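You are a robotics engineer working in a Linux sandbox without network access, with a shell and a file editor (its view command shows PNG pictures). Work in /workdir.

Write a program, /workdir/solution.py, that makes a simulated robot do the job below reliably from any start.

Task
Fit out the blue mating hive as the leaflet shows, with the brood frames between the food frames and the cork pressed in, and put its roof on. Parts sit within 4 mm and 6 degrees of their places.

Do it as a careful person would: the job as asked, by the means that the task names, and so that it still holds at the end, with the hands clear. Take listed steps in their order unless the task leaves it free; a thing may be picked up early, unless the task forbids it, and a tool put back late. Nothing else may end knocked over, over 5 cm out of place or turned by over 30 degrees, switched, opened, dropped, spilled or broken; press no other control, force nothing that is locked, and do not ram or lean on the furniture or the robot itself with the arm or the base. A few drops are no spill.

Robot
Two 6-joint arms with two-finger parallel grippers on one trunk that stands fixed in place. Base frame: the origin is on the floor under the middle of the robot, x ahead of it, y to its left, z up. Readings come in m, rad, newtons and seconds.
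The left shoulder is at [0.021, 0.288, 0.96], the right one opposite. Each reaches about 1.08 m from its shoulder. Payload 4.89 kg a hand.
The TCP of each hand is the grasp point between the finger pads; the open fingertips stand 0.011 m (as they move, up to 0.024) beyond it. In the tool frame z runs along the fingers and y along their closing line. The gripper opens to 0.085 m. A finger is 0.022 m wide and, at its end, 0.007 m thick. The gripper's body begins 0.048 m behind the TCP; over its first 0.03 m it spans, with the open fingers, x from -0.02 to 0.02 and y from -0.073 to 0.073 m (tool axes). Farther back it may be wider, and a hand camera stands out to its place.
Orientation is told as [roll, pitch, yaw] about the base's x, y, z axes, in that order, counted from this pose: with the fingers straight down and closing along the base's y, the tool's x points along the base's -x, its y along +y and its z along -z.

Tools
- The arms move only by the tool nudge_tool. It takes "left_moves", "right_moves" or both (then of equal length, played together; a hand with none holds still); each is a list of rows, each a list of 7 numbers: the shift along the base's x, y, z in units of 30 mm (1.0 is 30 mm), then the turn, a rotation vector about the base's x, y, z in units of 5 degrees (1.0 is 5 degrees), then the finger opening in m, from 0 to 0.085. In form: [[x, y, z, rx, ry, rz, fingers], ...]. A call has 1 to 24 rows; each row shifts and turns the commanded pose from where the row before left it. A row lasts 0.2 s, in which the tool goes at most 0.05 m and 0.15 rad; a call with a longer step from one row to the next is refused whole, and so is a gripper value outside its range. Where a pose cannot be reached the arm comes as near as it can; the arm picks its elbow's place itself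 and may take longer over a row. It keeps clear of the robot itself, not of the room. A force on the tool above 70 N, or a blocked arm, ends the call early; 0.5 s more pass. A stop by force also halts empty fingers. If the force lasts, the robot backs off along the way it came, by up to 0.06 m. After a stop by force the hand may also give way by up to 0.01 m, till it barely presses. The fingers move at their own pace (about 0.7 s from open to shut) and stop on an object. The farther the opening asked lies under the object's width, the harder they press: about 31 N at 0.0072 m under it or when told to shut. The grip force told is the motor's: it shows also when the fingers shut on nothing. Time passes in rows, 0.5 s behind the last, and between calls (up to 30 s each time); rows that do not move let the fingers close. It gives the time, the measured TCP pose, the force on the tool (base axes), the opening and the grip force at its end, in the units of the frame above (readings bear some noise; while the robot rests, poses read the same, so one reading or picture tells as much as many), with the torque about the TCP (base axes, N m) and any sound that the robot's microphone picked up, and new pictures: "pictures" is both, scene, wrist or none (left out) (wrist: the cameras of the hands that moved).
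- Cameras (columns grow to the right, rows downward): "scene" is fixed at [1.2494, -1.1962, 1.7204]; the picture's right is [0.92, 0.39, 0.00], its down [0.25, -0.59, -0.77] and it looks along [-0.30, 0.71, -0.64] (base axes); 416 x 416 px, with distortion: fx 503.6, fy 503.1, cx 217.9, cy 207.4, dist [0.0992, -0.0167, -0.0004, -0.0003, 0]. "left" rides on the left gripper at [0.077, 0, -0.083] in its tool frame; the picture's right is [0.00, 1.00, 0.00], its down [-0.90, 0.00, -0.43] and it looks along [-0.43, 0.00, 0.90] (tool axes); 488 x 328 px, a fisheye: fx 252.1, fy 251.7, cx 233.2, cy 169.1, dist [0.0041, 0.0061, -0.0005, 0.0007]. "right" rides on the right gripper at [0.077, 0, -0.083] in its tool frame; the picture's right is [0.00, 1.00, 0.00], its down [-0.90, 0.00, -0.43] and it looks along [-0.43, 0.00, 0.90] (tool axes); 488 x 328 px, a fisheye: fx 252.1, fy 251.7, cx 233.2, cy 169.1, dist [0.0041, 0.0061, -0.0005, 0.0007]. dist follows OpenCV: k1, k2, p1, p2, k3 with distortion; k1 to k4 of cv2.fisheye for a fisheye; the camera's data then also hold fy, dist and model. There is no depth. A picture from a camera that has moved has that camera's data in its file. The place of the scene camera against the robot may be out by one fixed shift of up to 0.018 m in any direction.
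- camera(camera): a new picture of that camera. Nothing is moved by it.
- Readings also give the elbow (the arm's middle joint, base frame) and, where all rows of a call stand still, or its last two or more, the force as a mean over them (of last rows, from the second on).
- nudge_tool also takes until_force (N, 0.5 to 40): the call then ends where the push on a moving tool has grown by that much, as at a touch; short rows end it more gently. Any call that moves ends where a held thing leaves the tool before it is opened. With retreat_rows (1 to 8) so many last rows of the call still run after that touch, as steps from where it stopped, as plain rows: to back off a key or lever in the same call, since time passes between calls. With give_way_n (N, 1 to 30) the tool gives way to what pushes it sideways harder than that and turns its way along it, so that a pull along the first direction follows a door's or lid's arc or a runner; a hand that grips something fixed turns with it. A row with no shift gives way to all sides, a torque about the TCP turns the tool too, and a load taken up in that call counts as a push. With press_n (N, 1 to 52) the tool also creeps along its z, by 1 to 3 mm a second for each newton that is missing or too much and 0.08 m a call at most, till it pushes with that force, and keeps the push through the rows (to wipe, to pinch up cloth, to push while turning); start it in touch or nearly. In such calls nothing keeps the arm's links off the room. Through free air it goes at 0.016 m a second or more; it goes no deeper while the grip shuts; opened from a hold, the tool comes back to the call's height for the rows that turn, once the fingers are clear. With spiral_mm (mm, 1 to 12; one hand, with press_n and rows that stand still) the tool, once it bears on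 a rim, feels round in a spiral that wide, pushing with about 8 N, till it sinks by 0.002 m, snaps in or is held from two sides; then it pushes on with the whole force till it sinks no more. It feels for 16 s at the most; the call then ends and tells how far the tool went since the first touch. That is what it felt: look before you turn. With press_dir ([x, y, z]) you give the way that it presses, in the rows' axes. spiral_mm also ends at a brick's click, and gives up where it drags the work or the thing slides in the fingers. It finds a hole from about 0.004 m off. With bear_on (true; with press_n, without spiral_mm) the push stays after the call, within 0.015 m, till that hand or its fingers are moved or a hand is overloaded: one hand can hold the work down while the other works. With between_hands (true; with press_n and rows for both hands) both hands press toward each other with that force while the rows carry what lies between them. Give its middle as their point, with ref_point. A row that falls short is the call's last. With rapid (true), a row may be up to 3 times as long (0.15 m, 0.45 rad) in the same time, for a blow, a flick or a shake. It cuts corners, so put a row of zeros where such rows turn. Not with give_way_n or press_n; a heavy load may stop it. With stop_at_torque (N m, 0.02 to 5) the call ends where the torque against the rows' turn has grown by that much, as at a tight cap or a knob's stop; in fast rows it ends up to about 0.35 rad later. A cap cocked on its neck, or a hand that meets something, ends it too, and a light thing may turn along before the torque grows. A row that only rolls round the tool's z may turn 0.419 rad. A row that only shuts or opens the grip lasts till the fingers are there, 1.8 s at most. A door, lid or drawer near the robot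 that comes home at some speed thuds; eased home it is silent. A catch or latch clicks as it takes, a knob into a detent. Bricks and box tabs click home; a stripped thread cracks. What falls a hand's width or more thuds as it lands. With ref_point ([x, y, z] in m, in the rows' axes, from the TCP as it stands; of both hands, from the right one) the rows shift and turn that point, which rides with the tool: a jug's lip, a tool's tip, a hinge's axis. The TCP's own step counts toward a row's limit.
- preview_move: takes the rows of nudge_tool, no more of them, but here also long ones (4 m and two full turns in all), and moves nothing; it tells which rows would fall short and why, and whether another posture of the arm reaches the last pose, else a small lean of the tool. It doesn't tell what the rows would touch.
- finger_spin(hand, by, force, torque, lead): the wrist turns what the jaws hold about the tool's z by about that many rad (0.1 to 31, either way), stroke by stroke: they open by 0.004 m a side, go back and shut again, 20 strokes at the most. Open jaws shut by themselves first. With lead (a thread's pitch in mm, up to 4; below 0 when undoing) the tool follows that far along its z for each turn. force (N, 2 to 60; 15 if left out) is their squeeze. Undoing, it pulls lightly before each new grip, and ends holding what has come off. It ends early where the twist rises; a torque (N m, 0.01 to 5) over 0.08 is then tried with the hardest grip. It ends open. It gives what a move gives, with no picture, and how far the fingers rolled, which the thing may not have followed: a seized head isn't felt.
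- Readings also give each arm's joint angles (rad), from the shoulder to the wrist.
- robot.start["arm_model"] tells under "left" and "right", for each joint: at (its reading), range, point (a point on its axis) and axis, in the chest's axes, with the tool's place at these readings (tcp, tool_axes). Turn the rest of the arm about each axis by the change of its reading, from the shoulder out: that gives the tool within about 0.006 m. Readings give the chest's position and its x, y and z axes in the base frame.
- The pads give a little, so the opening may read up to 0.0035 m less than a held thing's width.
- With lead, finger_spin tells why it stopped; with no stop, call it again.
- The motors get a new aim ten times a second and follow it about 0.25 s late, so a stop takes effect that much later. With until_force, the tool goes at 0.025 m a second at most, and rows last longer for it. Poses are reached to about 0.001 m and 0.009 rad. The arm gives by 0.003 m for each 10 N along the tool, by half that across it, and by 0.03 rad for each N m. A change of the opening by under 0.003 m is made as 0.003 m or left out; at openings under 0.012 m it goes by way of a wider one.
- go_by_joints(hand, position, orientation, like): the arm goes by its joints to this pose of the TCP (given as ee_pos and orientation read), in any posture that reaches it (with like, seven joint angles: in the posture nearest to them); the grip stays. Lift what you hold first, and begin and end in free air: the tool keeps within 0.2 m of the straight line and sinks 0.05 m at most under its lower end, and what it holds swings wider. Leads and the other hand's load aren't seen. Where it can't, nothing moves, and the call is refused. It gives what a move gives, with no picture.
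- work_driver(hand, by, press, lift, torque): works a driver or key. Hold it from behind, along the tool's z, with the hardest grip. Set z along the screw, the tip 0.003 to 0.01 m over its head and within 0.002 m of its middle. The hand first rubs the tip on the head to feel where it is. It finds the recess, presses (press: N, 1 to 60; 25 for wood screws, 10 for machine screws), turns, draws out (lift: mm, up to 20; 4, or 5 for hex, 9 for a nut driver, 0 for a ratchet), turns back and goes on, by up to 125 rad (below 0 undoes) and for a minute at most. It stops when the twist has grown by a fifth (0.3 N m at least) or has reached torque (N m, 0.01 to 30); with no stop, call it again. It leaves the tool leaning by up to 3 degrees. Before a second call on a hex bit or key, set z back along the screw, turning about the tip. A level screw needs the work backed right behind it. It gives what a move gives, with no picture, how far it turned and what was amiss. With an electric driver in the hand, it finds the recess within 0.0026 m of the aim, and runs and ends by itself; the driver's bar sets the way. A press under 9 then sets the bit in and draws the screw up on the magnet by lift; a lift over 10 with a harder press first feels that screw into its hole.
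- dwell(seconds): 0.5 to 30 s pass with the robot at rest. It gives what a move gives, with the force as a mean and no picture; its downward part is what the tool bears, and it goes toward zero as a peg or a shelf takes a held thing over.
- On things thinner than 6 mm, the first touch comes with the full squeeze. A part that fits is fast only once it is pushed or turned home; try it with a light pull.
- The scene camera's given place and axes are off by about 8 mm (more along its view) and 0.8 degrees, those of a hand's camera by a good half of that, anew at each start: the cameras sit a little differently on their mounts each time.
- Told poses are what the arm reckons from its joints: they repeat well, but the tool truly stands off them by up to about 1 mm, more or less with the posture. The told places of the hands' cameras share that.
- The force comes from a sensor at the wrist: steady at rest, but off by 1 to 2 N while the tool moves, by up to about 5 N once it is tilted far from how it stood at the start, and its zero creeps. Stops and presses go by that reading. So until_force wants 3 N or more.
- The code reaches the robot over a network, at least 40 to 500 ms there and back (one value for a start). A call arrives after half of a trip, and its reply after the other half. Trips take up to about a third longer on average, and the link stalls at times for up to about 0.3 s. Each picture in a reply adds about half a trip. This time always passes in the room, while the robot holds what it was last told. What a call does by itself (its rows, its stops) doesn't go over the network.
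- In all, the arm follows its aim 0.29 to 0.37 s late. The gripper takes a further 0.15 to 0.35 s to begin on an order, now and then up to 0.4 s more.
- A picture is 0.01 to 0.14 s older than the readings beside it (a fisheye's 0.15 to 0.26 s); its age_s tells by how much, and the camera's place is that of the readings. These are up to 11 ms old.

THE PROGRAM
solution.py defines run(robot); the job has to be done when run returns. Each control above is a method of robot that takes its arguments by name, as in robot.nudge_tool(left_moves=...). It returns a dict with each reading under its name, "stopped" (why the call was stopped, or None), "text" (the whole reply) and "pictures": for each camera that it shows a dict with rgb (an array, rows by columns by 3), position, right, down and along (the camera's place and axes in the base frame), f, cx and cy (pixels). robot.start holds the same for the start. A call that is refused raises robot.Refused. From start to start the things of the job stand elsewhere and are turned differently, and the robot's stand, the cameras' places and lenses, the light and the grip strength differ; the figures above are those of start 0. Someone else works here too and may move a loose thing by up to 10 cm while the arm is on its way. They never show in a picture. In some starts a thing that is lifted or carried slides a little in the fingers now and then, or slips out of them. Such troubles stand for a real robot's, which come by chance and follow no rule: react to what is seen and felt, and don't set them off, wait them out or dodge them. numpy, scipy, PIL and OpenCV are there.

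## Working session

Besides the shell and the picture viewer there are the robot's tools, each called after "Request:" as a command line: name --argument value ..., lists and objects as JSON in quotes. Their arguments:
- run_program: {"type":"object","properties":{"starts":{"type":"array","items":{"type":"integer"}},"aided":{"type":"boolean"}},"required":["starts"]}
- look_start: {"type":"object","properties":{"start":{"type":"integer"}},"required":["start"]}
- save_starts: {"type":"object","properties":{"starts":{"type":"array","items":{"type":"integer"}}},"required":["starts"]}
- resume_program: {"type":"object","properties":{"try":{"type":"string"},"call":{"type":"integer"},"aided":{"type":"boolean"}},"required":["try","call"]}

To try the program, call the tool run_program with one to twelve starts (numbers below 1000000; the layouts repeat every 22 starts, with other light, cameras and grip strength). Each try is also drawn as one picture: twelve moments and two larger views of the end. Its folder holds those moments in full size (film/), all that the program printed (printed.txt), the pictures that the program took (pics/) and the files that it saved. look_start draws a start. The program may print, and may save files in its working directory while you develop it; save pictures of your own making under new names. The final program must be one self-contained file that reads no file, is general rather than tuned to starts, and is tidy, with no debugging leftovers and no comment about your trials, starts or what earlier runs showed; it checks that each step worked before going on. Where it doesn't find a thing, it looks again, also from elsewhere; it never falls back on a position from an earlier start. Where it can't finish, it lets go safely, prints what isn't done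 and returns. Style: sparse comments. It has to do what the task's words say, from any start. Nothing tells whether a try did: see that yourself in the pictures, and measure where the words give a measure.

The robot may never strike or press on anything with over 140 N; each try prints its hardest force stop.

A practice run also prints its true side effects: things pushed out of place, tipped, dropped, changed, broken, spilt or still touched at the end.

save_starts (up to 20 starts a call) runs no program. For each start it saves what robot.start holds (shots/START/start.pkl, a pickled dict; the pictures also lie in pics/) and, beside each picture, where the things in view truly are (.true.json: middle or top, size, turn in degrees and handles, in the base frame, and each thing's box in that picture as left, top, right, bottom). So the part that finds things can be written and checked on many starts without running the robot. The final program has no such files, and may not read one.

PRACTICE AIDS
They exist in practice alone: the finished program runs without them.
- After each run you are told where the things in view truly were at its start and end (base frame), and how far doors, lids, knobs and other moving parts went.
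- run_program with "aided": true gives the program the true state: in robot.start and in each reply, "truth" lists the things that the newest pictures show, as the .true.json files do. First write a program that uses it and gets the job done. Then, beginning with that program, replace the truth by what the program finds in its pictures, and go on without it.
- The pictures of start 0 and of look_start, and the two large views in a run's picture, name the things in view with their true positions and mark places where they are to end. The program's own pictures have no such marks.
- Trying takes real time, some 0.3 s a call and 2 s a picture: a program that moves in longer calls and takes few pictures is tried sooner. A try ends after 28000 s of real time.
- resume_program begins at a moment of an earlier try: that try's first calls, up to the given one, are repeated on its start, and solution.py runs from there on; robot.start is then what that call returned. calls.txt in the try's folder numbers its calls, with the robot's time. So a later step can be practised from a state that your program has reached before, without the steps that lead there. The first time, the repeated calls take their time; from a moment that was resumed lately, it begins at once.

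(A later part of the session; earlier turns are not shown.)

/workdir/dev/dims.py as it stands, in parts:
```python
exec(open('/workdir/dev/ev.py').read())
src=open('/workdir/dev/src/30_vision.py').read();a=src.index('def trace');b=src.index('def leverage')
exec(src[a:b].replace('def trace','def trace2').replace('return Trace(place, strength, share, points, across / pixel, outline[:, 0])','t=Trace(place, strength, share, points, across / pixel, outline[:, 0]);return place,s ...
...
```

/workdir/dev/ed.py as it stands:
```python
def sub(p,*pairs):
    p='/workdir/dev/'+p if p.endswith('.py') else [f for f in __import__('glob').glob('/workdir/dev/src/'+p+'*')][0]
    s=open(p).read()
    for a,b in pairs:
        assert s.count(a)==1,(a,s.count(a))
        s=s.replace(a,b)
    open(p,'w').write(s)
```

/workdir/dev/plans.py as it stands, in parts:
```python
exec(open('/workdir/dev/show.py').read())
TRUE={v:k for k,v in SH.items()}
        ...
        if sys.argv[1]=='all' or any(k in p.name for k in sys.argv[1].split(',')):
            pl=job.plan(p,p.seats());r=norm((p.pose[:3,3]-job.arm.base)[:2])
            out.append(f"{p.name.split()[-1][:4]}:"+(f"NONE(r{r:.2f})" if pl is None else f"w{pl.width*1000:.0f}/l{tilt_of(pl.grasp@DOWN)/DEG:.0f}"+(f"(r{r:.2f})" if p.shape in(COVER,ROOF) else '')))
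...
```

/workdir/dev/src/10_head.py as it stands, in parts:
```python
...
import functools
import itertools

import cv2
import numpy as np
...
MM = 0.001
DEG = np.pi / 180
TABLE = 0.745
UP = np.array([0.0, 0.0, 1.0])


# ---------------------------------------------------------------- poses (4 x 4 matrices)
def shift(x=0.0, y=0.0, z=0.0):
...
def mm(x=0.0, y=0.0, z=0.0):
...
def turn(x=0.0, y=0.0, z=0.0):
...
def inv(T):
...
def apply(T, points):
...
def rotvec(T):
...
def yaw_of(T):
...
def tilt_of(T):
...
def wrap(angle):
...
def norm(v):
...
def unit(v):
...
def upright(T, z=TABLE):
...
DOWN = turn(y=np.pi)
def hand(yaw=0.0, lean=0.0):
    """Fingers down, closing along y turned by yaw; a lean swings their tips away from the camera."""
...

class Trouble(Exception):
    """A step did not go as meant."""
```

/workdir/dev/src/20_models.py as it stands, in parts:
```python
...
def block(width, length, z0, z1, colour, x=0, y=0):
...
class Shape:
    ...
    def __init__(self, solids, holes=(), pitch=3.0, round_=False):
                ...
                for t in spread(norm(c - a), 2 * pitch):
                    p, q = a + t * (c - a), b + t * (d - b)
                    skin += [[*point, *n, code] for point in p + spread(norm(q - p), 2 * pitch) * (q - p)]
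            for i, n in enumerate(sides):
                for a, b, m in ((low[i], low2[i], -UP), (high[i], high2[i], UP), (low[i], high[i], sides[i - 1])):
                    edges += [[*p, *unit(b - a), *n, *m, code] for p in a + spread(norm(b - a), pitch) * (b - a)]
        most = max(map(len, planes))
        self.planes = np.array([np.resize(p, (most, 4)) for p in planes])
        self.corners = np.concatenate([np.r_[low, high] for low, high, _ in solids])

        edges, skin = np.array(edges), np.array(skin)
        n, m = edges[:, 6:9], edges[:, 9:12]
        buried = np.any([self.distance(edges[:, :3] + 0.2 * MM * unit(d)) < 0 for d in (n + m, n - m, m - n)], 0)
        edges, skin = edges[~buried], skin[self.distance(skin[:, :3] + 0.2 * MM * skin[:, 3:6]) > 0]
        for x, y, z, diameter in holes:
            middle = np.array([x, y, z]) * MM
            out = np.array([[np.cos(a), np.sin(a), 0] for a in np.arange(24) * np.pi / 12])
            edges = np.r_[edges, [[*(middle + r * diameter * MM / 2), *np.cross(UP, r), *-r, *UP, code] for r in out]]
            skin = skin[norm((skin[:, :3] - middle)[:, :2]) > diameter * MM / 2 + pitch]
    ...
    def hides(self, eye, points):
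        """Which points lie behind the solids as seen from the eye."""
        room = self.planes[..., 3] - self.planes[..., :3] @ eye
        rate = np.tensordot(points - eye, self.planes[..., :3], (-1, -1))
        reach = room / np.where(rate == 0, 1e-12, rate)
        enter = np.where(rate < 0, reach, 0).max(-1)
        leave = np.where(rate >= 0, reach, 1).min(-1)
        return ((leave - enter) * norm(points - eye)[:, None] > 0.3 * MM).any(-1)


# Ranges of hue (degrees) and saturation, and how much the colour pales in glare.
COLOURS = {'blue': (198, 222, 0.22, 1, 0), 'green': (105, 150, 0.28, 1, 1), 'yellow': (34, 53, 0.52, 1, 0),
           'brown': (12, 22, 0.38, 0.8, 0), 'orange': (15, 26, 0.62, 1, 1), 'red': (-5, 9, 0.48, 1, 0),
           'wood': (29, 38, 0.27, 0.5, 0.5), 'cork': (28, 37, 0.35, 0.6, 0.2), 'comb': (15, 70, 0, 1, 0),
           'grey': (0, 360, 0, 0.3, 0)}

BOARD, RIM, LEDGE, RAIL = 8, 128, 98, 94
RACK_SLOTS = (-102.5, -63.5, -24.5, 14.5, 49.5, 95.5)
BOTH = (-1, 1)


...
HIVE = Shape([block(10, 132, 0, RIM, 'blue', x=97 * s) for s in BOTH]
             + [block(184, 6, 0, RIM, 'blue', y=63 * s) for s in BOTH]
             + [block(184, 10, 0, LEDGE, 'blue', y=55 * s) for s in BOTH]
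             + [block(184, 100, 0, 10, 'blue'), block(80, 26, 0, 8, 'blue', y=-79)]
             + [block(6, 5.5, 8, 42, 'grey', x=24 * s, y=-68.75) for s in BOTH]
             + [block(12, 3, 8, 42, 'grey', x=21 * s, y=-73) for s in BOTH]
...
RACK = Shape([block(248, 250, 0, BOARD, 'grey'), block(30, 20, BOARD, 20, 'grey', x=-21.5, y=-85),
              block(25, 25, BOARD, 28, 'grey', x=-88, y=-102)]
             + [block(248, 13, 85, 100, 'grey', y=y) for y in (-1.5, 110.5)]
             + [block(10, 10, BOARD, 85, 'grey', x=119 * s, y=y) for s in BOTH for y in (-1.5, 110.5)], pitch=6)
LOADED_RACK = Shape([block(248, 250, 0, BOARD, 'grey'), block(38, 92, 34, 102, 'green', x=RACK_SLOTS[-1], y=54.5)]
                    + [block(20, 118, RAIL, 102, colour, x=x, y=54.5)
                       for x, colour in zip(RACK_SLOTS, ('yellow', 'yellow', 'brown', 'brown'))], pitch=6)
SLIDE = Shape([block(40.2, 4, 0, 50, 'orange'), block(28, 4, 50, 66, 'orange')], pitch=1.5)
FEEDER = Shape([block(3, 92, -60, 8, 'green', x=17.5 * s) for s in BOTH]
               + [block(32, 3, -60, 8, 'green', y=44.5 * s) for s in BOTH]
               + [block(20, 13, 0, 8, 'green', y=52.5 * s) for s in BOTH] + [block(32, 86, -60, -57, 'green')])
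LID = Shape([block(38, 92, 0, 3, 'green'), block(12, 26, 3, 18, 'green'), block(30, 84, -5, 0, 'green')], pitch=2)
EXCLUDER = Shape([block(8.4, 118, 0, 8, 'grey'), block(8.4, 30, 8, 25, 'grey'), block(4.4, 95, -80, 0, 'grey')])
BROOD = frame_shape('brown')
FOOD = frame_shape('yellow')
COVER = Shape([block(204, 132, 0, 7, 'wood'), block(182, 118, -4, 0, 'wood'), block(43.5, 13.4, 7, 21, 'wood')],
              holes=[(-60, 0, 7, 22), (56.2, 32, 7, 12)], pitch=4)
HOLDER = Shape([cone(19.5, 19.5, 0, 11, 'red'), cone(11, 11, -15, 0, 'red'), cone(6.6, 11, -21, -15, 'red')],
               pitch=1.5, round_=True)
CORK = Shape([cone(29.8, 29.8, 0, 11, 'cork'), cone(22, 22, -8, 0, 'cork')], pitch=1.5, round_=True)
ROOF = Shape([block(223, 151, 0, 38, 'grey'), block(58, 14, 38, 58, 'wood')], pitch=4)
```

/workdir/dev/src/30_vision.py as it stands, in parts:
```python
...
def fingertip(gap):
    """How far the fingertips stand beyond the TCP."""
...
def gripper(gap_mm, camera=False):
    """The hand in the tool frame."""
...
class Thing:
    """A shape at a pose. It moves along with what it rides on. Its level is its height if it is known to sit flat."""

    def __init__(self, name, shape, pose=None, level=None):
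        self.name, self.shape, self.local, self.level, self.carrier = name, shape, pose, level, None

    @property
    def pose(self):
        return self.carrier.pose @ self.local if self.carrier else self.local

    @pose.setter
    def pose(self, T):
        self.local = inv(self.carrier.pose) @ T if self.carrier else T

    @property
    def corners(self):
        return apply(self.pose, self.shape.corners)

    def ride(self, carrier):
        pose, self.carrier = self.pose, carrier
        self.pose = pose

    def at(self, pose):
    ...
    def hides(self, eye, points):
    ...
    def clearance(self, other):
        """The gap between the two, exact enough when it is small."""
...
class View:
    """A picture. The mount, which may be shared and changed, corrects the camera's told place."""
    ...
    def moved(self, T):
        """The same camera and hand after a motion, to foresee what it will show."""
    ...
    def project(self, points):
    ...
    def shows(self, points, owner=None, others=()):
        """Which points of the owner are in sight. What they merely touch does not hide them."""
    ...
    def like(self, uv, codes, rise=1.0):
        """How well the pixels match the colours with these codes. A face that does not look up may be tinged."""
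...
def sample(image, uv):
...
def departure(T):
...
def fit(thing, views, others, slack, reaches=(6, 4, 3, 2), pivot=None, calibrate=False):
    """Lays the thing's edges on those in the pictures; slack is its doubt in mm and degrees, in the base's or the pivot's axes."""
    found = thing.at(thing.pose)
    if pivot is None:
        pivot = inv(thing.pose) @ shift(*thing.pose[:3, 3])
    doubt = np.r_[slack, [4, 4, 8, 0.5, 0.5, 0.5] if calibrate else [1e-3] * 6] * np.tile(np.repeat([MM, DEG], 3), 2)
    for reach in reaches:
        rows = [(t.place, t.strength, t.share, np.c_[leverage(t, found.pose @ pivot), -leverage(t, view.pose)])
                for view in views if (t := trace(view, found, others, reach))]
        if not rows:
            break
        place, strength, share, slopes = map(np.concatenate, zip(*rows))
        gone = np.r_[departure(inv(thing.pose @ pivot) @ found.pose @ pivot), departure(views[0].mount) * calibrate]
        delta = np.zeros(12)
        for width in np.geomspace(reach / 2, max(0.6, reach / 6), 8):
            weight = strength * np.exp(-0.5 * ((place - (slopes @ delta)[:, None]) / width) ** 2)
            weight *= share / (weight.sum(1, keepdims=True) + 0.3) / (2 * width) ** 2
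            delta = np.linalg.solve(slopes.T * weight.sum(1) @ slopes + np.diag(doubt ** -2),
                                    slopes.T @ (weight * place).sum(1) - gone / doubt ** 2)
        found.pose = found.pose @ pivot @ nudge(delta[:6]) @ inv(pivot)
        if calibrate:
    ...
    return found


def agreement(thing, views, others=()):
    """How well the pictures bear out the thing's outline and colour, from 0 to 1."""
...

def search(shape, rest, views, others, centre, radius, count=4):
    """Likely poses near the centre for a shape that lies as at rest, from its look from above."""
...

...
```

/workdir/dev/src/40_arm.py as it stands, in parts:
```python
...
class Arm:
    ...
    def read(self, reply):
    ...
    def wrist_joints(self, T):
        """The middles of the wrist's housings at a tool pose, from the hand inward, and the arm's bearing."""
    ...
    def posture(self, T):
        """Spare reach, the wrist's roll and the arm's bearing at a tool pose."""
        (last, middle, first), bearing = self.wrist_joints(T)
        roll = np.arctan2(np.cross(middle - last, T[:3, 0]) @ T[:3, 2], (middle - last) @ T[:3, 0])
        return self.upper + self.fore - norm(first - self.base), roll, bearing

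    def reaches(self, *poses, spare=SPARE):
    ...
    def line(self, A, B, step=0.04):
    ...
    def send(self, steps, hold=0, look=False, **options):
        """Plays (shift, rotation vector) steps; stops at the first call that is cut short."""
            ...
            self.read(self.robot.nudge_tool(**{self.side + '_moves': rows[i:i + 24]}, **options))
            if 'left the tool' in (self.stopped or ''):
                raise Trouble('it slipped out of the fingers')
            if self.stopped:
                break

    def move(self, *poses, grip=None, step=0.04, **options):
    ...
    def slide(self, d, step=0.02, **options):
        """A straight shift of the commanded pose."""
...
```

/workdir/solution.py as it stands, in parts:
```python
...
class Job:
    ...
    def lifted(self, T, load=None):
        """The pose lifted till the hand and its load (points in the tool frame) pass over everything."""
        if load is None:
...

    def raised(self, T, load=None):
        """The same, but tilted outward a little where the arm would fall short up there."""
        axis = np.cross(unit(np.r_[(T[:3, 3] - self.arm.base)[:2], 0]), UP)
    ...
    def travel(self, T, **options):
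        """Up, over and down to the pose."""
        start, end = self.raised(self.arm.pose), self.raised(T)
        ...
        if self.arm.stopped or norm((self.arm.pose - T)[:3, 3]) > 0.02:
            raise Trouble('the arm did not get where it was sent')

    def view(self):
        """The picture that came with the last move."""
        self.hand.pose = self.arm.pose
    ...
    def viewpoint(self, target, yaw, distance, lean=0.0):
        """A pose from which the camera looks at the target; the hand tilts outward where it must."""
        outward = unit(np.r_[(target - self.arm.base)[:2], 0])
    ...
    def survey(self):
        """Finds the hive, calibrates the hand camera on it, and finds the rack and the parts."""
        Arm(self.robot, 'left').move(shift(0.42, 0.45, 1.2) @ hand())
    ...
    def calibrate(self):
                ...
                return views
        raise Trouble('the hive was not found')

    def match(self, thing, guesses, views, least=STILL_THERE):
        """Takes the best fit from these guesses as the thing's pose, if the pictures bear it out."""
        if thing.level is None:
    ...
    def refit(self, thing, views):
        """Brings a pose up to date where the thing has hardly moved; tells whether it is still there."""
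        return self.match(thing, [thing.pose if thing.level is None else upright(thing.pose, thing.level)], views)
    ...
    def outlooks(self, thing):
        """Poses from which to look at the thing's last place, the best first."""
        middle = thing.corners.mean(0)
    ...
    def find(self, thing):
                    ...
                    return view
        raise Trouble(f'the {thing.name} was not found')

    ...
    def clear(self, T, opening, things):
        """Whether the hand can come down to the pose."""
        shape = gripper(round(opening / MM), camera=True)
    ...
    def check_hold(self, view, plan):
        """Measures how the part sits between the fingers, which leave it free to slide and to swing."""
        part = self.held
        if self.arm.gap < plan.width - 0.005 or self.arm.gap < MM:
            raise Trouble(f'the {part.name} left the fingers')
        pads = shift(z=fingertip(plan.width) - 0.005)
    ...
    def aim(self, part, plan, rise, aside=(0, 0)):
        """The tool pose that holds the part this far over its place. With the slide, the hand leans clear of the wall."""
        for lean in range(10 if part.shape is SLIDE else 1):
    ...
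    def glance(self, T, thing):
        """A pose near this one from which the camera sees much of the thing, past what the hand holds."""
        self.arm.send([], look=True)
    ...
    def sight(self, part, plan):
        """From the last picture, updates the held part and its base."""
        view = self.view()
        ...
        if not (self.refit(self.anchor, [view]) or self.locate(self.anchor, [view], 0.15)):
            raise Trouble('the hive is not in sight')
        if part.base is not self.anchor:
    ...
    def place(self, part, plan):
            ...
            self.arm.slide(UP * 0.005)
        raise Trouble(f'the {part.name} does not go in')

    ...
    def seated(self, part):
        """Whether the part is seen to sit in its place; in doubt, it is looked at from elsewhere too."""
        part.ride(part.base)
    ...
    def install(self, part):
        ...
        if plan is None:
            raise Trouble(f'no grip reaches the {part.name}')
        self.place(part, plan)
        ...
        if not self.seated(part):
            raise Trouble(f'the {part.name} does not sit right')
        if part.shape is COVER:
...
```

```bash
cd /workdir; mkdir -p dev/old; cp -r dev/src dev/old/src_020; cat > /tmp/e.py <<'EOF'
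import sys;sys.path.insert(0,'/workdir/dev')
from ed import sub
sub('10',('''class Trouble(Exception):
    """A step did not go as meant."""
''','''class Trouble(Exception):
    """A step did not go as meant, and may be tried again."""


class Hopeless(Exception):
    """Nothing is left to try."""
'''))
s=open('/workdir/dev/src/30_vision.py').read()
a=s.index('def search(')
s=s[:a]+'''def search(shape, rests, views, others, centre, radius, count=4):
    """Likely poses near the centre for a shape that lies as in one of the rests, from its look from above."""
    rests = [shift(*-apply(rest, shape.middle)[:2]) @ rest for rest in rests]
    extent = max(norm(apply(rest, shape.corners)[:, :2]).max() for rest in rests)
    cell = np.clip(extent / 15, 2 * MM, 6 * MM)
    n, pad = int(radius / cell), int(extent / cell) + 2
    axis = np.arange(-n - pad, n + pad + 1) * cell
    ground = np.stack(np.meshgrid(axis + centre[0], axis + centre[1], indexing='ij'), -1)

    @functools.cache
    def layer(level):
        points = np.dstack([ground, np.full(ground.shape[:2], level * cell)])
        coarse = points[::4, ::4]
        seen = [cv2.resize(view.shows(coarse.reshape(-1, 3), None, others).reshape(coarse.shape[:2]).astype(np.float32),
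                           points.shape[:2]) > 0.99 for view in views]
        return [view.project(points) for view in views], np.array(seen)

    def blend(maps, seen):
        return (((np.array(maps) * seen).sum(0) + 0.02) / (seen.sum(0) + 0.1)).astype(np.float32)

    @functools.cache
    def colour_map(level, code):
        places, seen = layer(level)
        return blend([view.like(uv, np.array(code)) for view, uv in zip(views, places)], seen)

    @functools.cache
    def step_map(level, eighth):
        places, seen = layer(level)
        d = 1.3 * np.array([-np.sin(eighth * np.pi / 8), np.cos(eighth * np.pi / 8)])
        maps = []
        for view, uv in zip(views, places):
            flat = cv2.GaussianBlur(sample(view.rgb, uv), (0, 0), 0.6)
            a, b = (cv2.warpAffine(flat, np.array([[1, 0, s * d[1]], [0, 1, s * d[0]]]), flat.shape[:2]) for s in BOTH)
            step = norm(a - b) / (flat.mean(-1) + 60)
            maps.append(step ** 2 / (step ** 2 + 0.25 ** 2))
        return blend(maps, seen)

    def gather(source, points, kinds):
        total = 0
        for (i, j), z, kind in zip(np.rint(points[:, :2] / cell).astype(int) + pad, points[:, 2], kinds):
            total = total + source(round(z / cell), kind)[i:i + 2 * n + 1, j:j + 2 * n + 1]
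        return total / len(points)

    found = []
    for rest in rests:
        up = rest[2, :3]
        skin, edges = shape.from_above(up)
        turns = 1 if shape.round and abs(up[2]) > 0.99 else 72
        poses = [turn(z=2 * np.pi * k / turns) @ rest for k in range(turns)]
        scores = []
        for T in poses:
            along = edges[:, 3:6] @ T[:3, :3].T
            eighths = np.rint(np.arctan2(along[:, 1], along[:, 0]) * 8 / np.pi).astype(int) % 8
            scores.append(gather(colour_map, apply(T, skin[:, :3]), skin[:, 6]) * gather(step_map, apply(T, edges[:, :3]), eighths))
        scores = np.array(scores)
        for _ in range(count):
            k, i, j = np.unravel_index(scores.argmax(), scores.shape)
            found.append((scores[k, i, j], shift(*ground[i + pad, j + pad]) @ poses[k]))
            scores[np.arange(k - 4, k + 5) % turns, max(i - 4, 0):i + 5, max(j - 4, 0):j + 5] = 0
    return [pose for _, pose in sorted(found, key=first, reverse=True)]


def best_fit(thing, poses, views, others, slack, **options):
    """The agreement and the pose of the best fit that begins at one of these poses and is not on a twin of the thing."""
    twins = [other.middle for other in others if other.shape is thing.shape]
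    fits = [fit(thing.at(pose), views, others, slack, **options) for pose in poses]
    return max(((agreement(found, views, others), found.pose) for found in fits
                if all(norm(found.middle - twin) > 0.012 for twin in twins)), key=first, default=(0, None))
'''
s=s.replace('''    def ride(self, carrier):''','''    @property
    def middle(self):
        return apply(self.pose, self.shape.middle)

    def ride(self, carrier):''')
open('/workdir/dev/src/30_vision.py','w').write(s)
sub('10',("import itertools\n","import itertools\nimport operator\n"),("UP = np.array([0.0, 0.0, 1.0])\n","UP = np.array([0.0, 0.0, 1.0])\nfirst = operator.itemgetter(0)\n"))
sub('20',("""        self.corners = np.concatenate([np.r_[low, high] for low, high, _ in solids])
""","""        self.corners = np.concatenate([np.r_[low, high] for low, high, _ in solids])
        self.middle = (self.corners.min(0) + self.corners.max(0)) / 2
"""),
("""        return ((leave - enter) * norm(points - eye)[:, None] > 0.3 * MM).any(-1)
""","""        return ((leave - enter) * norm(points - eye)[:, None] > 0.3 * MM).any(-1)

    def from_above(self, up):
        \"\"\"Some of the face points and outline points that show from this direction.\"\"\"
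        rises = np.sort([self.edges[:, 6:9] @ up, self.edges[:, 9:12] @ up], 0)
        skin = self.skin[self.skin[:, 3:6] @ up > 0.4]
        edges = self.edges[(rises[1] > 0.1) & (rises[0] < 0.1) & (abs(self.edges[:, 3:6] @ up) < 0.8)]
        return [np.random.default_rng(0).permutation(marks[~self.hides(up * 10, marks[:, :3])])[:60] for marks in (skin, edges)]

    def resting(self, T, height):
        \"\"\"The pose moved up or down till the shape's lowest corner is at this height.\"\"\"
        return shift(z=height - apply(T, self.corners)[:, 2].min()) @ T
"""))
sub('40',("""        (last, middle, first), bearing""","""        (last, middle, inner), bearing"""),("norm(first - self.base)","norm(inner - self.base)"),
("""            if 'left the tool' in (self.stopped or ''):
                raise Trouble('it slipped out of the fingers')
            if self.stopped:""","""            if 'left the tool' in (self.stopped or ''):
                raise Trouble('it slipped out of the fingers')
            if self.stopped:"""))
EOF
python3 /tmp/e.py
cat > dev/src/50_parts.py <<'EOF'


# ---------------------------------------------------------------- the parts

# point: where to grip (mm); yaw: the closing line's turn from the part's y (degrees); width: the part's width there;
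# depth: how far the fingertips go beyond the point; cost: how much less it is liked, counted in degrees of lean.
Hold = collections.namedtuple('Hold', 'point yaw width depth cost', defaults=[0])
Plan = collections.namedtuple('Plan', 'grasp width opening seat', defaults=[None])


class Part(Thing):
    """A part with its seat on a base.

    mouth: the height (mm) for the last look before it goes in. leeway: how high (mm) it may stop and still be in.
    turns: the ways round that it fits. rests: how it can lie on a table. sway: how far (degrees) it may stand askew.
    bevel: how much farther (mm) from the camera its rounded edges make it look in the hand.
    """

    def __init__(self, name, shape, base, seat, holds, mouth, leeway=3, turns=(0, 180), rests=(np.eye(4),), sway=1, bevel=0):
        super().__init__(name, shape)
        self.base, self.seat, self.holds, self.rests, self.sway = base, seat, holds, rests, sway
        self.mouth, self.leeway, self.bevel = mouth * MM, leeway * MM, bevel * MM
        self.turns = range(0, 360, 15) if shape.round else turns
        self.home = None

    def seats(self):
        return [self.seat @ turn(z=angle * DEG) for angle in self.turns]

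    def entry(self, seat):
        """Where the part is let go. The slide goes part way into its guides, leaning off the wall."""
        return seat @ mm(0, 1, 24) @ turn(x=4 * DEG) if self.shape is SLIDE else seat

    def nearest_seat(self):
        """The way to sit that is most like its present pose, in the base frame."""
        pose = inv(self.base.pose) @ self.pose
        seats = [self.seat @ turn(z=yaw_of(pose))] if self.shape.round else self.seats()
        return self.base.pose @ min(seats, key=lambda seat: norm(rotvec(inv(seat) @ pose)))

    def miss(self):
        """How far its worst corner is from where it belongs."""
        return norm(self.corners - apply(self.nearest_seat(), self.shape.corners)).max()


def leaflet(hive):
    """The parts in the leaflet's order. The hive's entrance is at its -y side."""
    def either_way(point, yaw, *rest):
        return [Hold(point, yaw, *rest), Hold(point, yaw + 180, *rest)]

    def all_round(point, *rest):
        return [Hold(point, yaw, *rest) for yaw in range(0, 360, 15)]

    def frame(name, shape, x, thickness=12):
        holds = either_way((0, 0, 17), 0, 30, 7) + either_way((0, 0, 17), 90, thickness, 6, 80)
        return Part(name, shape, hive, mm(x, 0, LEDGE), holds, mouth=37, rests=[turn(y=s * np.pi / 2) for s in BOTH], bevel=0.6)

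    slide_holds = [Hold((0, -7, 59), 90, 28, 6), Hold((0, -7, 59), 270, 28, 6, 40), *either_way((0, -7, 52), 90, 28, 0, 60)]
    feeder_holds = either_way((17.5, 0, 1), 90, 3, 8) + either_way((-17.5, 0, 1), 90, 3, 8)
    feeder_holds += [hold for s in BOTH for hold in either_way((0, 51 * s, 3), 0, 16, 4, 100)]
    feeder = Part('feeder', FEEDER, hive, mm(-69.6, 0, LEDGE), feeder_holds, mouth=37)
    cover = Part('inner cover', COVER, hive, mm(0, 0, RIM), either_way((0, 0, 14), 0, 14, 5) + either_way((0, 0, 14), 90, 44, 5, 8),
                 mouth=12, leeway=2, turns=(0,), sway=2, bevel=0.6)
    return [
        Part('entrance slide', SLIDE, hive, mm(0, -68.6, 10), slide_holds, mouth=14, leeway=5, turns=(0,), rests=[turn(x=-np.pi / 2)]),
        feeder,
        Part('feeder lid', LID, feeder, mm(0, 0, 8), either_way((0, 0, 11), 0, 26, 6) + either_way((0, 0, 11), 90, 12, 6, 30),
             mouth=14, sway=8),
        frame('queen excluder', EXCLUDER, -42.8, thickness=8),
        frame('first brood frame', BROOD, 10.2),
        frame('second brood frame', BROOD, 41.2),
        frame('first food frame', FOOD, -20.8),
        frame('second food frame', FOOD, 72.1),
        cover,
        Part('queen cell holder', HOLDER, cover, mm(56.2, 32, 7), all_round((0, 0, 6), 20, 4), mouth=28, leeway=5,
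             rests=[turn(y=74 * DEG)], bevel=0.6),
        Part('cork', CORK, cover, mm(-60, 0, 7), all_round((0, 0, 6), 30, 4), mouth=15, leeway=5.5, rests=[np.eye(4), turn(y=63 * DEG)]),
        Part('roof', ROOF, cover, mm(0, 0, -10), either_way((0, 0, 48), 0, 14, 7) + either_way((0, 0, 48), 90, 58, 7, 8),
             mouth=30, sway=2),
    ]
EOF
cat > dev/src/60_job.py <<'EOF'


# ---------------------------------------------------------------- the job

def backed(T, distance):
    """The tool pose drawn back as steeply as the fingers can pass what is between them."""
    return shift(*unit(UP - T[:3, 1] * T[2, 1]) * distance) @ T


class Job:
    GLIMPSED, FOUND = 0.15, 0.3
    LEANS = (-2, 2, *range(-60, 61, 5))
    DITHER = ((0, 0), (1.2, 0), (-1.2, 0), (0, 1.2), (0, -1.2), (2.4, 0), (-2.4, 0), (1.5, 1.5), (-1.5, -1.5),
              (1.5, -1.5), (-1.5, 1.5), (0, 2.4), (0, -2.4), (3.6, 0), (-3.6, 0))

    def __init__(self, robot):
        self.robot = robot
        self.arm = Arm(robot, 'right')
        self.mount = np.eye(4)
        self.camera = inv(self.arm.pose) @ View(robot.start['pictures']['right']).told
        self.hand = Thing('hand', gripper(85), self.arm.pose)
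        self.hive, self.rack = Thing('hive', HIVE, level=TABLE), Thing('rack', RACK, level=TABLE)
        self.parts = leaflet(self.hive)
        self.anchor = self.hive
        self.held = self.grip = self.source = self.doubted = self.table = None

    def others(self, *things):
        return [t for t in (self.hive, self.rack, *self.parts) if t.local is not None and t not in things]

    def over_table(self, points):
        """How far the points lie within the part of the table on which things were seen to stand."""
        return -(np.atleast_2d(points)[:, :2] @ self.table[:, :2].T + self.table[:, 2]).max()

    def floor_at(self, point):
        return TABLE + BOARD * MM * (abs(apply(inv(self.rack.pose), point)[:2]).max() < 0.124)

    # -------- moving about

    def lifted(self, T, load=None):
        """The pose lifted till the hand and its load (points in the tool frame) pass over everything."""
        if load is None:
            load = apply(self.held.local, self.held.shape.corners) if self.held else np.empty((0, 3))
        top = max(thing.corners[:, 2].max() for thing in self.others(self.held)) + 0.02
        return shift(z=max(0, top - apply(T, np.r_[gripper(20).corners, load])[:, 2].min())) @ T

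    def raised(self, T, load=None):
        """The same, but tilted outward a little where the arm would fall short up there."""
        axis = np.cross(self.arm.outward(T[:3, 3]), UP)
        for tilt in range(0, 15, 2):
            P = self.lifted(shift(*T[:3, 3]) @ turn(*axis * tilt * DEG) @ shift(*-T[:3, 3]) @ T, load)
            if self.arm.posture(P)[0] > Arm.SPARE:
                break
        return P

    def travel(self, T, **options):
        """Up, over and down to the pose."""
        start, end = self.raised(self.arm.pose), self.raised(T)
        between = [self.arm.drawn_in(self.lifted(P)) for P in self.arm.line(start, end)]
        self.arm.move(self.arm.drawn_in(start), *between, end, T, **options)
        if self.arm.stopped or norm((self.arm.pose - T)[:3, 3]) > 0.02:
            raise Trouble('the arm did not get where it was sent')

    def view(self):
        """The picture that came with the last move."""
        self.hand.pose = self.arm.pose
        fingers = Thing('hand', gripper(round(self.arm.gap / MM)), self.arm.pose)
        return View(self.arm.reply['pictures']['right'], self.mount, [fingers])

    def viewpoint(self, target, yaw, distance, lean=0.0):
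        """A pose from which the camera looks at the target; the hand tilts outward where it must."""
        for tilt in range(0, 60, 5):
            T = turn(*np.cross(self.arm.outward(target), UP) * tilt * DEG) @ hand(yaw, lean)
            T = self.lifted(shift(*(target - apply(T @ self.camera, [0, 0, distance]))) @ T)
            if self.arm.posture(T)[0] > Arm.SPARE:
                break
        return T if self.arm.reaches(T) else None

    def look_from(self, *poses):
        views = []
        for T in poses:
            if T is not None:
                with contextlib.suppress(Trouble):
                    self.travel(T, look=True)
                    views.append(self.view())
        return views

    # -------- finding things

    def survey(self):
        """Finds the hive, calibrates the hand camera on it, and finds the rack and the parts."""
        Arm(self.robot, 'left').move(shift(0.42, 0.45, 1.2) @ hand())
        scene = [View(self.robot.start['pictures']['scene'])]
        for thing, shape in ((self.hive, HIVE), (self.rack, LOADED_RACK)):
            guesses = search(shape, [shift(z=TABLE)], scene, [], (0.7, -0.1), 0.7, count=6)
            thing.pose = upright(best_fit(Thing('', shape), guesses, scene, [], (30, 30, 10, 1, 1, 10))[1])
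        views = self.calibrate()

        target = apply(self.rack.pose, [0, 0, 0.05])
        views += self.look_from(self.viewpoint(target, yaw_of(self.rack.pose) + np.pi / 2, 0.36, -20 * DEG))
        self.locate(self.rack, views[-1:], 0.15)
        for part in self.parts:
            if self.locate(part, *((views, 0.5) if part.shape in BULKY else (views[-1:], 0.3))) and self.floor_at(part.middle) > TABLE:
                part.ride(self.rack)
        self.table = ConvexHull(np.concatenate([thing.corners[:, :2] for thing in self.others()])).equations

    def calibrate(self):
        hive = self.hive
        for _ in range(3):
            middle = apply(hive.pose, [0, 0, RIM * MM])
            bearing = self.arm.posture(shift(*middle) @ hand())[2]
            views = self.look_from(*(self.viewpoint(middle, bearing + yaw * DEG, distance, lean * DEG) for yaw, distance, lean
                                     in ((-135, 0.3, -15), (-45, 0.22, -5), (45, 0.3, -10), (135, 0.22, -5))))
            guesses = [hive.pose] + [P for view in views for P in search(HIVE, [shift(z=TABLE)], [view], [], middle, 0.15, 1)]
            singles = [best_fit(hive, guesses, [view], [], (20, 20, 10, 1, 1, 10), reaches=(12, 6, 3)) for view in views]
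            yaw = yaw_of(max(singles, key=first)[1])
            middle = np.median([pose[:2, 3] for _, pose in singles], 0)
            trials = []
            for flip in (0, np.pi):
                self.mount[:] = np.eye(4)
                found = fit(hive.at(shift(*middle, TABLE) @ turn(z=yaw + flip)), views, [],
                            (8, 8, 0.3, 0.1, 0.1, 8), (14, 8, 4, 3, 2), calibrate=True)
                trials.append(([agreement(found, [view]) for view in views], found.pose, self.mount.copy()))
            scores, hive.pose, self.mount[:] = max(trials, key=lambda trial: sum(trial[0]))
            if min(scores) > self.FOUND:
                return views
        raise Hopeless('the hive was not found')

    def match(self, thing, guesses, views, least):
        """Takes the best fit from these guesses as the thing's pose, if the pictures bear it out."""
        if thing.level is None:
            slack = (8, 8, max(1.5 if thing.shape.round else 3, thing.sway / 2), thing.sway, thing.sway, 6)
        else:
            slack = (1.5, 1.5, 0.5, 0.15, 0.15, 0.7) if thing.carrier else (8, 8, 1, 0.15, 0.15, 6)
        score, pose = best_fit(thing, guesses, views, self.others(thing), slack)
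        if score > least:
            thing.pose = pose
        return score > least

    def refit(self, thing, views, least=GLIMPSED):
        """Brings a pose up to date where the thing has hardly moved; tells whether it is still there."""
        return self.match(thing, [thing.pose if thing.level is None else upright(thing.pose, thing.level)], views, least)

    def locate(self, thing, views, radius):
        """Looks in the pictures for the thing: where it was last seen, else standing in its usual way near there."""
        known = thing.local is not None
        if known and self.refit(thing, views, self.FOUND):
            return True
        centre = (thing if known else self.hive if thing.shape in BULKY else self.rack).middle
        if thing.level is not None:
            guesses = search(thing.shape, [shift(z=thing.level)], views, [], centre, radius, 3)
            if thing is not self.rack:
                guesses = [P @ turn(z=np.pi * (abs(wrap(yaw_of(P) - yaw_of(thing.pose))) > np.pi / 2)) for P in guesses]
            return self.match(thing, [upright(thing.pose, thing.level), *guesses], views, self.GLIMPSED)
        if thing.shape in (FEEDER, EXCLUDER, BROOD, FOOD):
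            guesses = [self.rack.pose @ mm(x, 54.5, RAIL) for x in RACK_SLOTS]
        elif thing.shape is SLIDE:
            guesses = [self.rack.pose @ mm(-21.5, -85, BOARD)]
        else:
            rests = [thing.shape.resting(rest, TABLE + 0.005) for rest in (np.eye(4), *thing.rests * (thing.shape is HOLDER))]
            guesses = search(thing.shape, rests, views, self.others(thing), centre, radius, 3)
            if thing.shape.round:
                guesses = [thing.shape.resting(P, self.floor_at(P[:3, 3])) for P in guesses]
        return self.match(thing, guesses, views, self.FOUND)

    def rummage(self, part, views, centre, radius):
        """Looks in the pictures for a part that may lie any way up, on the table or on top of something."""
        shape, others = part.shape, self.others(part)
        tips = [turn(y=tilt * DEG) @ turn(z=side * DEG) for tilt in range(0, 181, 15 if shape.round else 30)
                for side in range(0, 1 if shape.round or tilt % 180 == 0 else 180, 30)]
        guesses = [] if part.local is None else [part.pose]
        for height in (4, 50, 100, 130):
            rests = [shape.resting(tip, TABLE + height * MM) for tip in tips]
            guesses += search(shape, rests, views, others, centre, radius, 2)[:24 if height < 10 else 8]
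        guesses += [P @ turn(z=np.pi) for P in guesses if shape is COVER]
        score, pose = best_fit(part, guesses, views, others, (15, 15, 15, 20, 20, 20), reaches=(10, 7, 5, 4, 3, 2),
                               pivot=shift(*shape.middle))
        if score > 0.75 * self.FOUND:
            part.pose, part.sway = pose @ turn(z=np.pi * (shape is SLIDE and pose[2, 1] > 0.5)), 10
        return score > 0.75 * self.FOUND

    def outlooks(self, thing):
        """Poses from which to look at the thing's last place, the best first."""
        distance = 0.22 + norm(thing.corners - thing.middle).max() * 0.7
        skin = thing.shape.skin[::3]
        points, normals = apply(thing.pose, skin[:, :3]), skin[:, 3:6] @ thing.pose[:3, :3].T
        rated = []
        for k in range(4):
            T = self.viewpoint(thing.middle, yaw_of(thing.pose) + (k + 0.5) * np.pi / 2, distance, 5 * DEG)
            if T is not None:
                eye = (T @ self.camera)[:3, 3]
                area = np.maximum((normals * unit(eye - points)).sum(1), 0)
                for other in self.others(self.held):
                    area[other.hides(eye, points)] = 0
                spin = abs(self.arm.posture(T)[1] - self.arm.posture(self.arm.pose)[1])
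                rated.append((area.sum() * (1 - 0.04 * spin), T))
        return [T for _, T in sorted(rated, key=first, reverse=True)]

    def find(self, thing):
        """Looks till the thing is seen, at its last place and then all round; gives the pictures that show it."""
        views = []
        for T in [] if thing.local is None else self.outlooks(thing):
            views += self.look_from(T)
            if views and self.locate(thing, views, 0.2):
                return views
        loose = thing.level is None
        if views and loose and (self.rummage(thing, views, thing.middle, 0.2)):
            return views
        for anchor in (self.rack, self.hive):
            views = []
            for k in range(4):
                side = anchor.pose @ turn(z=k * np.pi / 2)
                for view in self.look_from(self.viewpoint(apply(side, [-0.13, 0, 0]), yaw_of(side), 0.35, -15 * DEG)):
                    views.append(view)
                    if anchor is self.rack:
                        self.locate(self.rack, views, 0.15)
                    if self.locate(thing, [view], 0.35):
                        return [view]
            if views and loose and self.rummage(thing, views, anchor.middle, 0.35):
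                return views
        raise Hopeless(f'the {thing.name} was not found')

    # -------- planning a grip

    def clear(self, T, opening, things):
        """Whether the hand can come down to the pose."""
        shape = gripper(round(opening / MM), camera=True)
        wrist, _ = self.arm.wrist_joints(T)
        if apply(T, shape.corners)[:, 2].min() < TABLE + 0.5 * MM or wrist[:, 2].min() < TABLE + 0.07:
            return False
        return all(thing.shape.distance(apply(inv(thing.pose), wrist)).min() > 0.065
                   and all(Thing('hand', shape, backed(T, d)).clearance(thing) > 0.8 * MM for d in (0, 0.015, 0.04))
                   for thing in things)

    def passable(self, T, load=None):
        return self.arm.reaches(T, backed(T, 0.02), self.raised(T, load))

    def suits(self, part, plan, pose, opening):
        """Whether the hand can be at the part, with this grip, when the part has this pose."""
        T = pose @ plan.grasp
        return (tilt_of(T @ DOWN) < 62 * DEG and self.passable(T, apply(inv(plan.grasp), part.shape.corners))
                and self.clear(T, opening, self.others(part)))

    def grips(self, part, pose, leans):
        """The grips that can take the part at this pose, the most upright first."""
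        roll = self.arm.posture(self.arm.pose)[1]
        options = []
        for hold, lean in itertools.product(part.holds, leans):
            aim = mm(*hold.point) @ hand(hold.yaw * DEG, lean * DEG)
            pick = pose @ aim
            if tilt_of(pick @ DOWN) < 55 * DEG and abs(pick[2, 1]) < 0.7 and self.arm.reaches(pick, spare=-0.02):
                cost = hold.cost + np.hypot(tilt_of(pick @ DOWN) / DEG, lean) * 1.4 + 0.3 * abs(self.arm.posture(pick)[1] - roll)
                cost += 60 * abs(pick[2, 1]) + 20 * norm((part.base.pose @ part.seat @ aim @ self.camera - self.hive.pose)[:2, 3])
                if part.shape in (LID, HOLDER, CORK):
                    eye = (backed(pick, 0.045) @ self.camera)[:3, 3]
                    cost += 60 * sum(t.hides(eye, part.at(pose).corners[::5]).mean() for t in (self.rack, self.hive))
                options.append((cost, hold, aim))
        for room, (_, hold, aim) in itertools.product((0.014, 0.008), sorted(options, key=first)[:100]):
            width = hold.width * MM
            for depth in range(hold.depth, -2, -2):
                plan = Plan(aim @ shift(z=depth * MM - fingertip(width)), width, width + room)
                if self.clear(pose @ plan.grasp, width + 0.004, [part.at(pose)]) and self.suits(part, plan, pose, plan.opening):
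                    yield plan

    def plan(self, part, pose):
        """A grip that works both at this pose and at the part's seat."""
        for plan in self.grips(part, pose, self.LEANS):
            for seat in part.seats():
                entry = part.base.pose @ part.entry(seat)
                above = self.lifted(entry @ plan.grasp, apply(inv(plan.grasp), part.shape.corners))
                if (part.shape is SLIDE or self.arm.reaches(above)) and self.suits(part, plan, entry, plan.width + 0.004):
                    return plan._replace(seat=seat)
        return None

    # -------- taking and letting go

    def lower(self, distance, step=0.0015):
        """Gently down, till something stops the hand."""
        self.arm.slide(-UP * distance, step=step, until_force=4)

    def holding(self, plan):
        return abs(self.arm.gap - plan.width) < 0.004 and self.arm.gap > MM

    def take(self, part, plan, views):
        """Has a close look and grips. A part that is hard to see from close by is taken if it is found there twice."""
        before = part.pose
        self.travel(backed(before @ plan.grasp, 0.045), grip=plan.opening, look=True)
        close = self.view()
        twice = self.doubted is not None and norm((self.doubted - before)[:3, 3]) < 0.003
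        if not (self.refit(part, [close]) or twice) or norm((part.pose - before)[:2, 3]) > 0.008:
            self.doubted = before
            raise Trouble(f'the {part.name} is no longer where it was')
        self.refit(part, [*views, close])
        target = part.pose @ plan.grasp
        for _ in range(2):
            self.arm.move(backed(target, 0.03))
        self.arm.slide((target - self.arm.pose)[:3, 3], step=0.003, until_force=4)
        if self.arm.stopped and norm((target - self.arm.pose)[:3, 3]) > 0.004:
            raise Trouble(f'the fingers met something at the {part.name}')
        self.arm.fingers(max(0.0, plan.width - 0.012))
        if not self.holding(plan):
            self.arm.fingers(plan.opening)
            raise Trouble(f'the {part.name} was not gripped')
        self.hand.pose, self.source = self.arm.pose, part.pose
        part.home = part.pose if part.home is None else part.home
        part.ride(self.hand)
        part.local, part.level, self.held, self.grip = inv(plan.grasp), None, part, plan
        self.arm.slide(UP * 0.03, step=0.01)

    def check_hold(self, view):
        """Measures how the part sits between the fingers, which leave it free to slide and to swing."""
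        part, plan = self.held, self.grip
        if not self.holding(plan):
            raise Trouble(f'the {part.name} left the fingers')
        pivot = plan.grasp @ shift(z=fingertip(plan.width) - 0.005)
        pads, units = self.hand.pose @ inv(plan.grasp) @ pivot, np.repeat([MM, DEG], 3)
        slack = (1.5, 1, 1.2, 0.3, 0.3, 0.01) if part.shape.round else (1.5, 1, 1.2, 1, 0.8, 0.7)
        others = self.others(part)

        def rated(x, z, swing):
            found = fit(part.at(pads @ mm(x, 0, z) @ turn(y=swing * DEG) @ inv(pivot)), [view], others, slack, pivot=pivot)
            x, y, z, twist, swing, _ = departure(inv(pads) @ found.pose @ pivot) / units
            likely = (1 - 0.15 * min(1, (x / 4) ** 2 + (z / 3) ** 2 + (swing / 4) ** 2)) * np.exp(-(y / 4) ** 2 - (twist / 6) ** 2)
            return likely * agreement(found, [view], others), found.pose

        starts = [(departure(inv(pads) @ part.pose @ pivot) / units)[::2], (0, 0, 0), (2.5, 0, 0), (-2.5, 0, 0), (0, 0, 5), (0, 0, -5)]
        starts += [(*pads[2, :3:2] * -sink, 0) for sink in (-3, 4, 8)]
        score, pose = max((rated(*start) for start in starts), key=first)
        if score < 1.1 * self.FOUND:
            starts = itertools.product((-6, -2, 2, 6), (-2, 2, 6, 10), range(-32, 33, 8))
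            score, pose = max((score, pose), *(rated(*start) for start in starts), key=first)
        if score > self.GLIMPSED:
            part.pose = shift(*self.hand.pose[:3, 0] * part.bevel) @ pose

    def let_go(self):
        self.hand.pose = self.arm.pose
        self.held.ride(None)
        self.held = None
        self.arm.fingers(min(max(self.arm.gap, self.grip.width) + 0.007, 0.085))
        self.arm.slide((backed(self.arm.pose, 0.05) - self.arm.pose)[:3, 3], step=0.015)

    def set_down(self, pose):
        """Puts what is held at a pose that is not its seat; feels for the way in if it is stopped short."""
        part = self.held
        self.travel(self.raised(pose @ inv(part.local)), look=True)
        self.check_hold(self.view())
        T = pose @ inv(part.local)
        self.arm.move(self.raised(T))
        for aside in self.DITHER[:9]:
            if any(aside):
                self.arm.slide(UP * 0.005)
                self.trim(shift(*pose[:2, :2] @ aside * MM, self.arm.pose[2, 3] - T[2, 3]) @ T)
            self.lower(self.arm.pose[2, 3] - T[2, 3] + 0.01, step=0.003)
            if self.arm.pose[2, 3] - T[2, 3] < 0.004:
                break
        self.let_go()

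    def free_hand(self):
        """What is still held goes back to where it was taken from; what has fallen is to be looked for below."""
        part = self.held
        if part:
            self.arm.send([], hold=5)
            if self.holding(self.grip):
                return self.set_down(self.source)
            self.let_go()
            part.pose = part.shape.resting(part.pose, TABLE)

    # -------- making a part easier to take

    def rearrange(self, part, views):
        """Moves a part to where a grip suits both it and its seat."""
        for way in self.ways(part):
            if self.plan(part, shift(*way * 0.7) @ part.pose) and self.drag(part, way):
                return
        grips = list(itertools.islice(self.grips(part, part.pose, range(-180, 180, 10)), 30))
        usable = ((plan, pose) for pose in self.spots(part) if grips
                  if (plan := next((plan for plan in grips if self.suits(part, plan, pose, plan.opening)), None)))
        for plan, pose in itertools.islice(usable, 40):
            if self.plan(part, pose):
                self.take(part, plan, views)
                return self.set_down(pose)
        raise Hopeless(f'no grip reaches the {part.name}')

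    def ways(self, part):
        """Free ways along which a part that lies on the table or a board could be slid, those toward the robot first."""
        if part.corners[:, 2].min() > TABLE + 0.015:
            return
        inward = -self.arm.outward(part.middle)
        gaps = {other: min(0.015, part.at(mm(z=4) @ part.pose).clearance(other) - MM) for other in self.others(part)}
        for length, angle in itertools.product((0.04, 0.06, 0.08, 0.1), sorted(range(-160, 181, 20), key=abs)):
            way = apply(turn(z=angle * DEG), inward * length)
            if self.over_table(part.middle + way) > min(0.05, self.over_table(part.middle)) and all(
                    part.at(shift(*way * k + UP * 0.004) @ part.pose).clearance(other) > gap
                    for k in (0.5, 1) for other, gap in gaps.items()):
                yield way

    def drag(self, part, way):
        """Slides the part under the shut fingertips; tells whether there was a place to press on."""
        skin = part.shape.skin[part.shape.skin[:, 3:6] @ part.pose[2, :3] > 0.9]
        spots = apply(part.pose, skin[:, :3])
        aside = norm((spots - part.middle)[:, :2])
        near = (aside < 0.05) & ~part.hides(part.middle + UP, spots)
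        spots = spots[near][np.argsort((aside + 2 * spots[:, 2])[near])]
        outward = self.arm.outward(part.middle)
        for tilt, spot, yaw in itertools.product(range(0, 46, 5), spots[::1 + len(spots) // 40], (0, 45, -45, 90)):
            T = turn(*np.cross(outward, UP) * tilt * DEG) @ hand(np.arctan2(outward[1], outward[0]) + yaw * DEG)
            T = shift(*spot + UP * (0.003 + 0.011 * np.sin(tilt * DEG))) @ T @ shift(z=-fingertip(0))
            if self.passable(T) and self.clear(T, 0.0, self.others()) and self.clear(shift(*way) @ T, 0.0, self.others(part)):
                self.travel(backed(T, 0.015), grip=0.0)
                self.arm.fingers(0.0)
                self.lower(0.03)
                self.arm.send([(way * 0, way * 0)] * 3 + [(way / 12, way * 0)] * 12, press_n=13, press_dir=[0, 0, -1])
                self.arm.slide(UP * 0.05, step=0.01)
                part.pose = shift(*way) @ part.pose
                return True
        return False

    def spots(self, part):
        """Free poses to put the part down at: where it first stood, then on the table with the most room around."""
        if part.home is not None and norm((part.home - part.pose)[:3, 3]) > 0.01:
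            yield part.home
        others = self.others(part)
        solid = np.concatenate([apply(other.pose, other.shape.edges[::2, :3]) for other in others])
        solid = solid[solid[:, 2] > TABLE + 0.01, :2]
        places = [p for p in part.middle[:2] + np.mgrid[-12:13, -12:13].reshape(2, -1).T * 0.04 if self.over_table(p) > 0.03]
        for place in sorted(places, key=lambda p: 0.1 * norm(p - self.arm.base[:2]) - norm(solid - p).min())[:25]:
            for rest, yaw in itertools.product(part.rests, range(0, 360, 30)):
                pose = turn(z=yaw * DEG) @ rest @ shift(*-part.shape.middle)
                pose = part.shape.resting(shift(*place) @ pose, self.floor_at([*place, TABLE]))
                there = part.at(mm(z=6) @ pose)
                if self.over_table(there.corners) > -0.02 and all(there.clearance(other) > 0.005 for other in others):
                    yield pose

    # -------- placing

    def aim(self, rise, aside=(0, 0)):
        """The tool pose that holds the part this far over its place. With the slide, the hand leans clear of the wall."""
        part = self.held
        for lean in range(10 if part.shape is SLIDE else 1):
            T = part.entry(self.grip.seat) @ turn(x=lean * DEG) @ inv(part.local)
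            if part.shape is not SLIDE or Thing('hand', gripper(28), self.hive.pose @ T).clearance(self.hive) > 0.5 * MM:
                break
        return shift(z=rise) @ part.base.pose @ mm(*aside) @ T

    def glance(self, T, thing):
        """A pose near this one from which the camera sees much of the thing, past what the hand holds."""
        self.arm.send([], look=True)
        view, points = self.view(), apply(thing.pose, thing.shape.edges[::3, :3])
        rated = []
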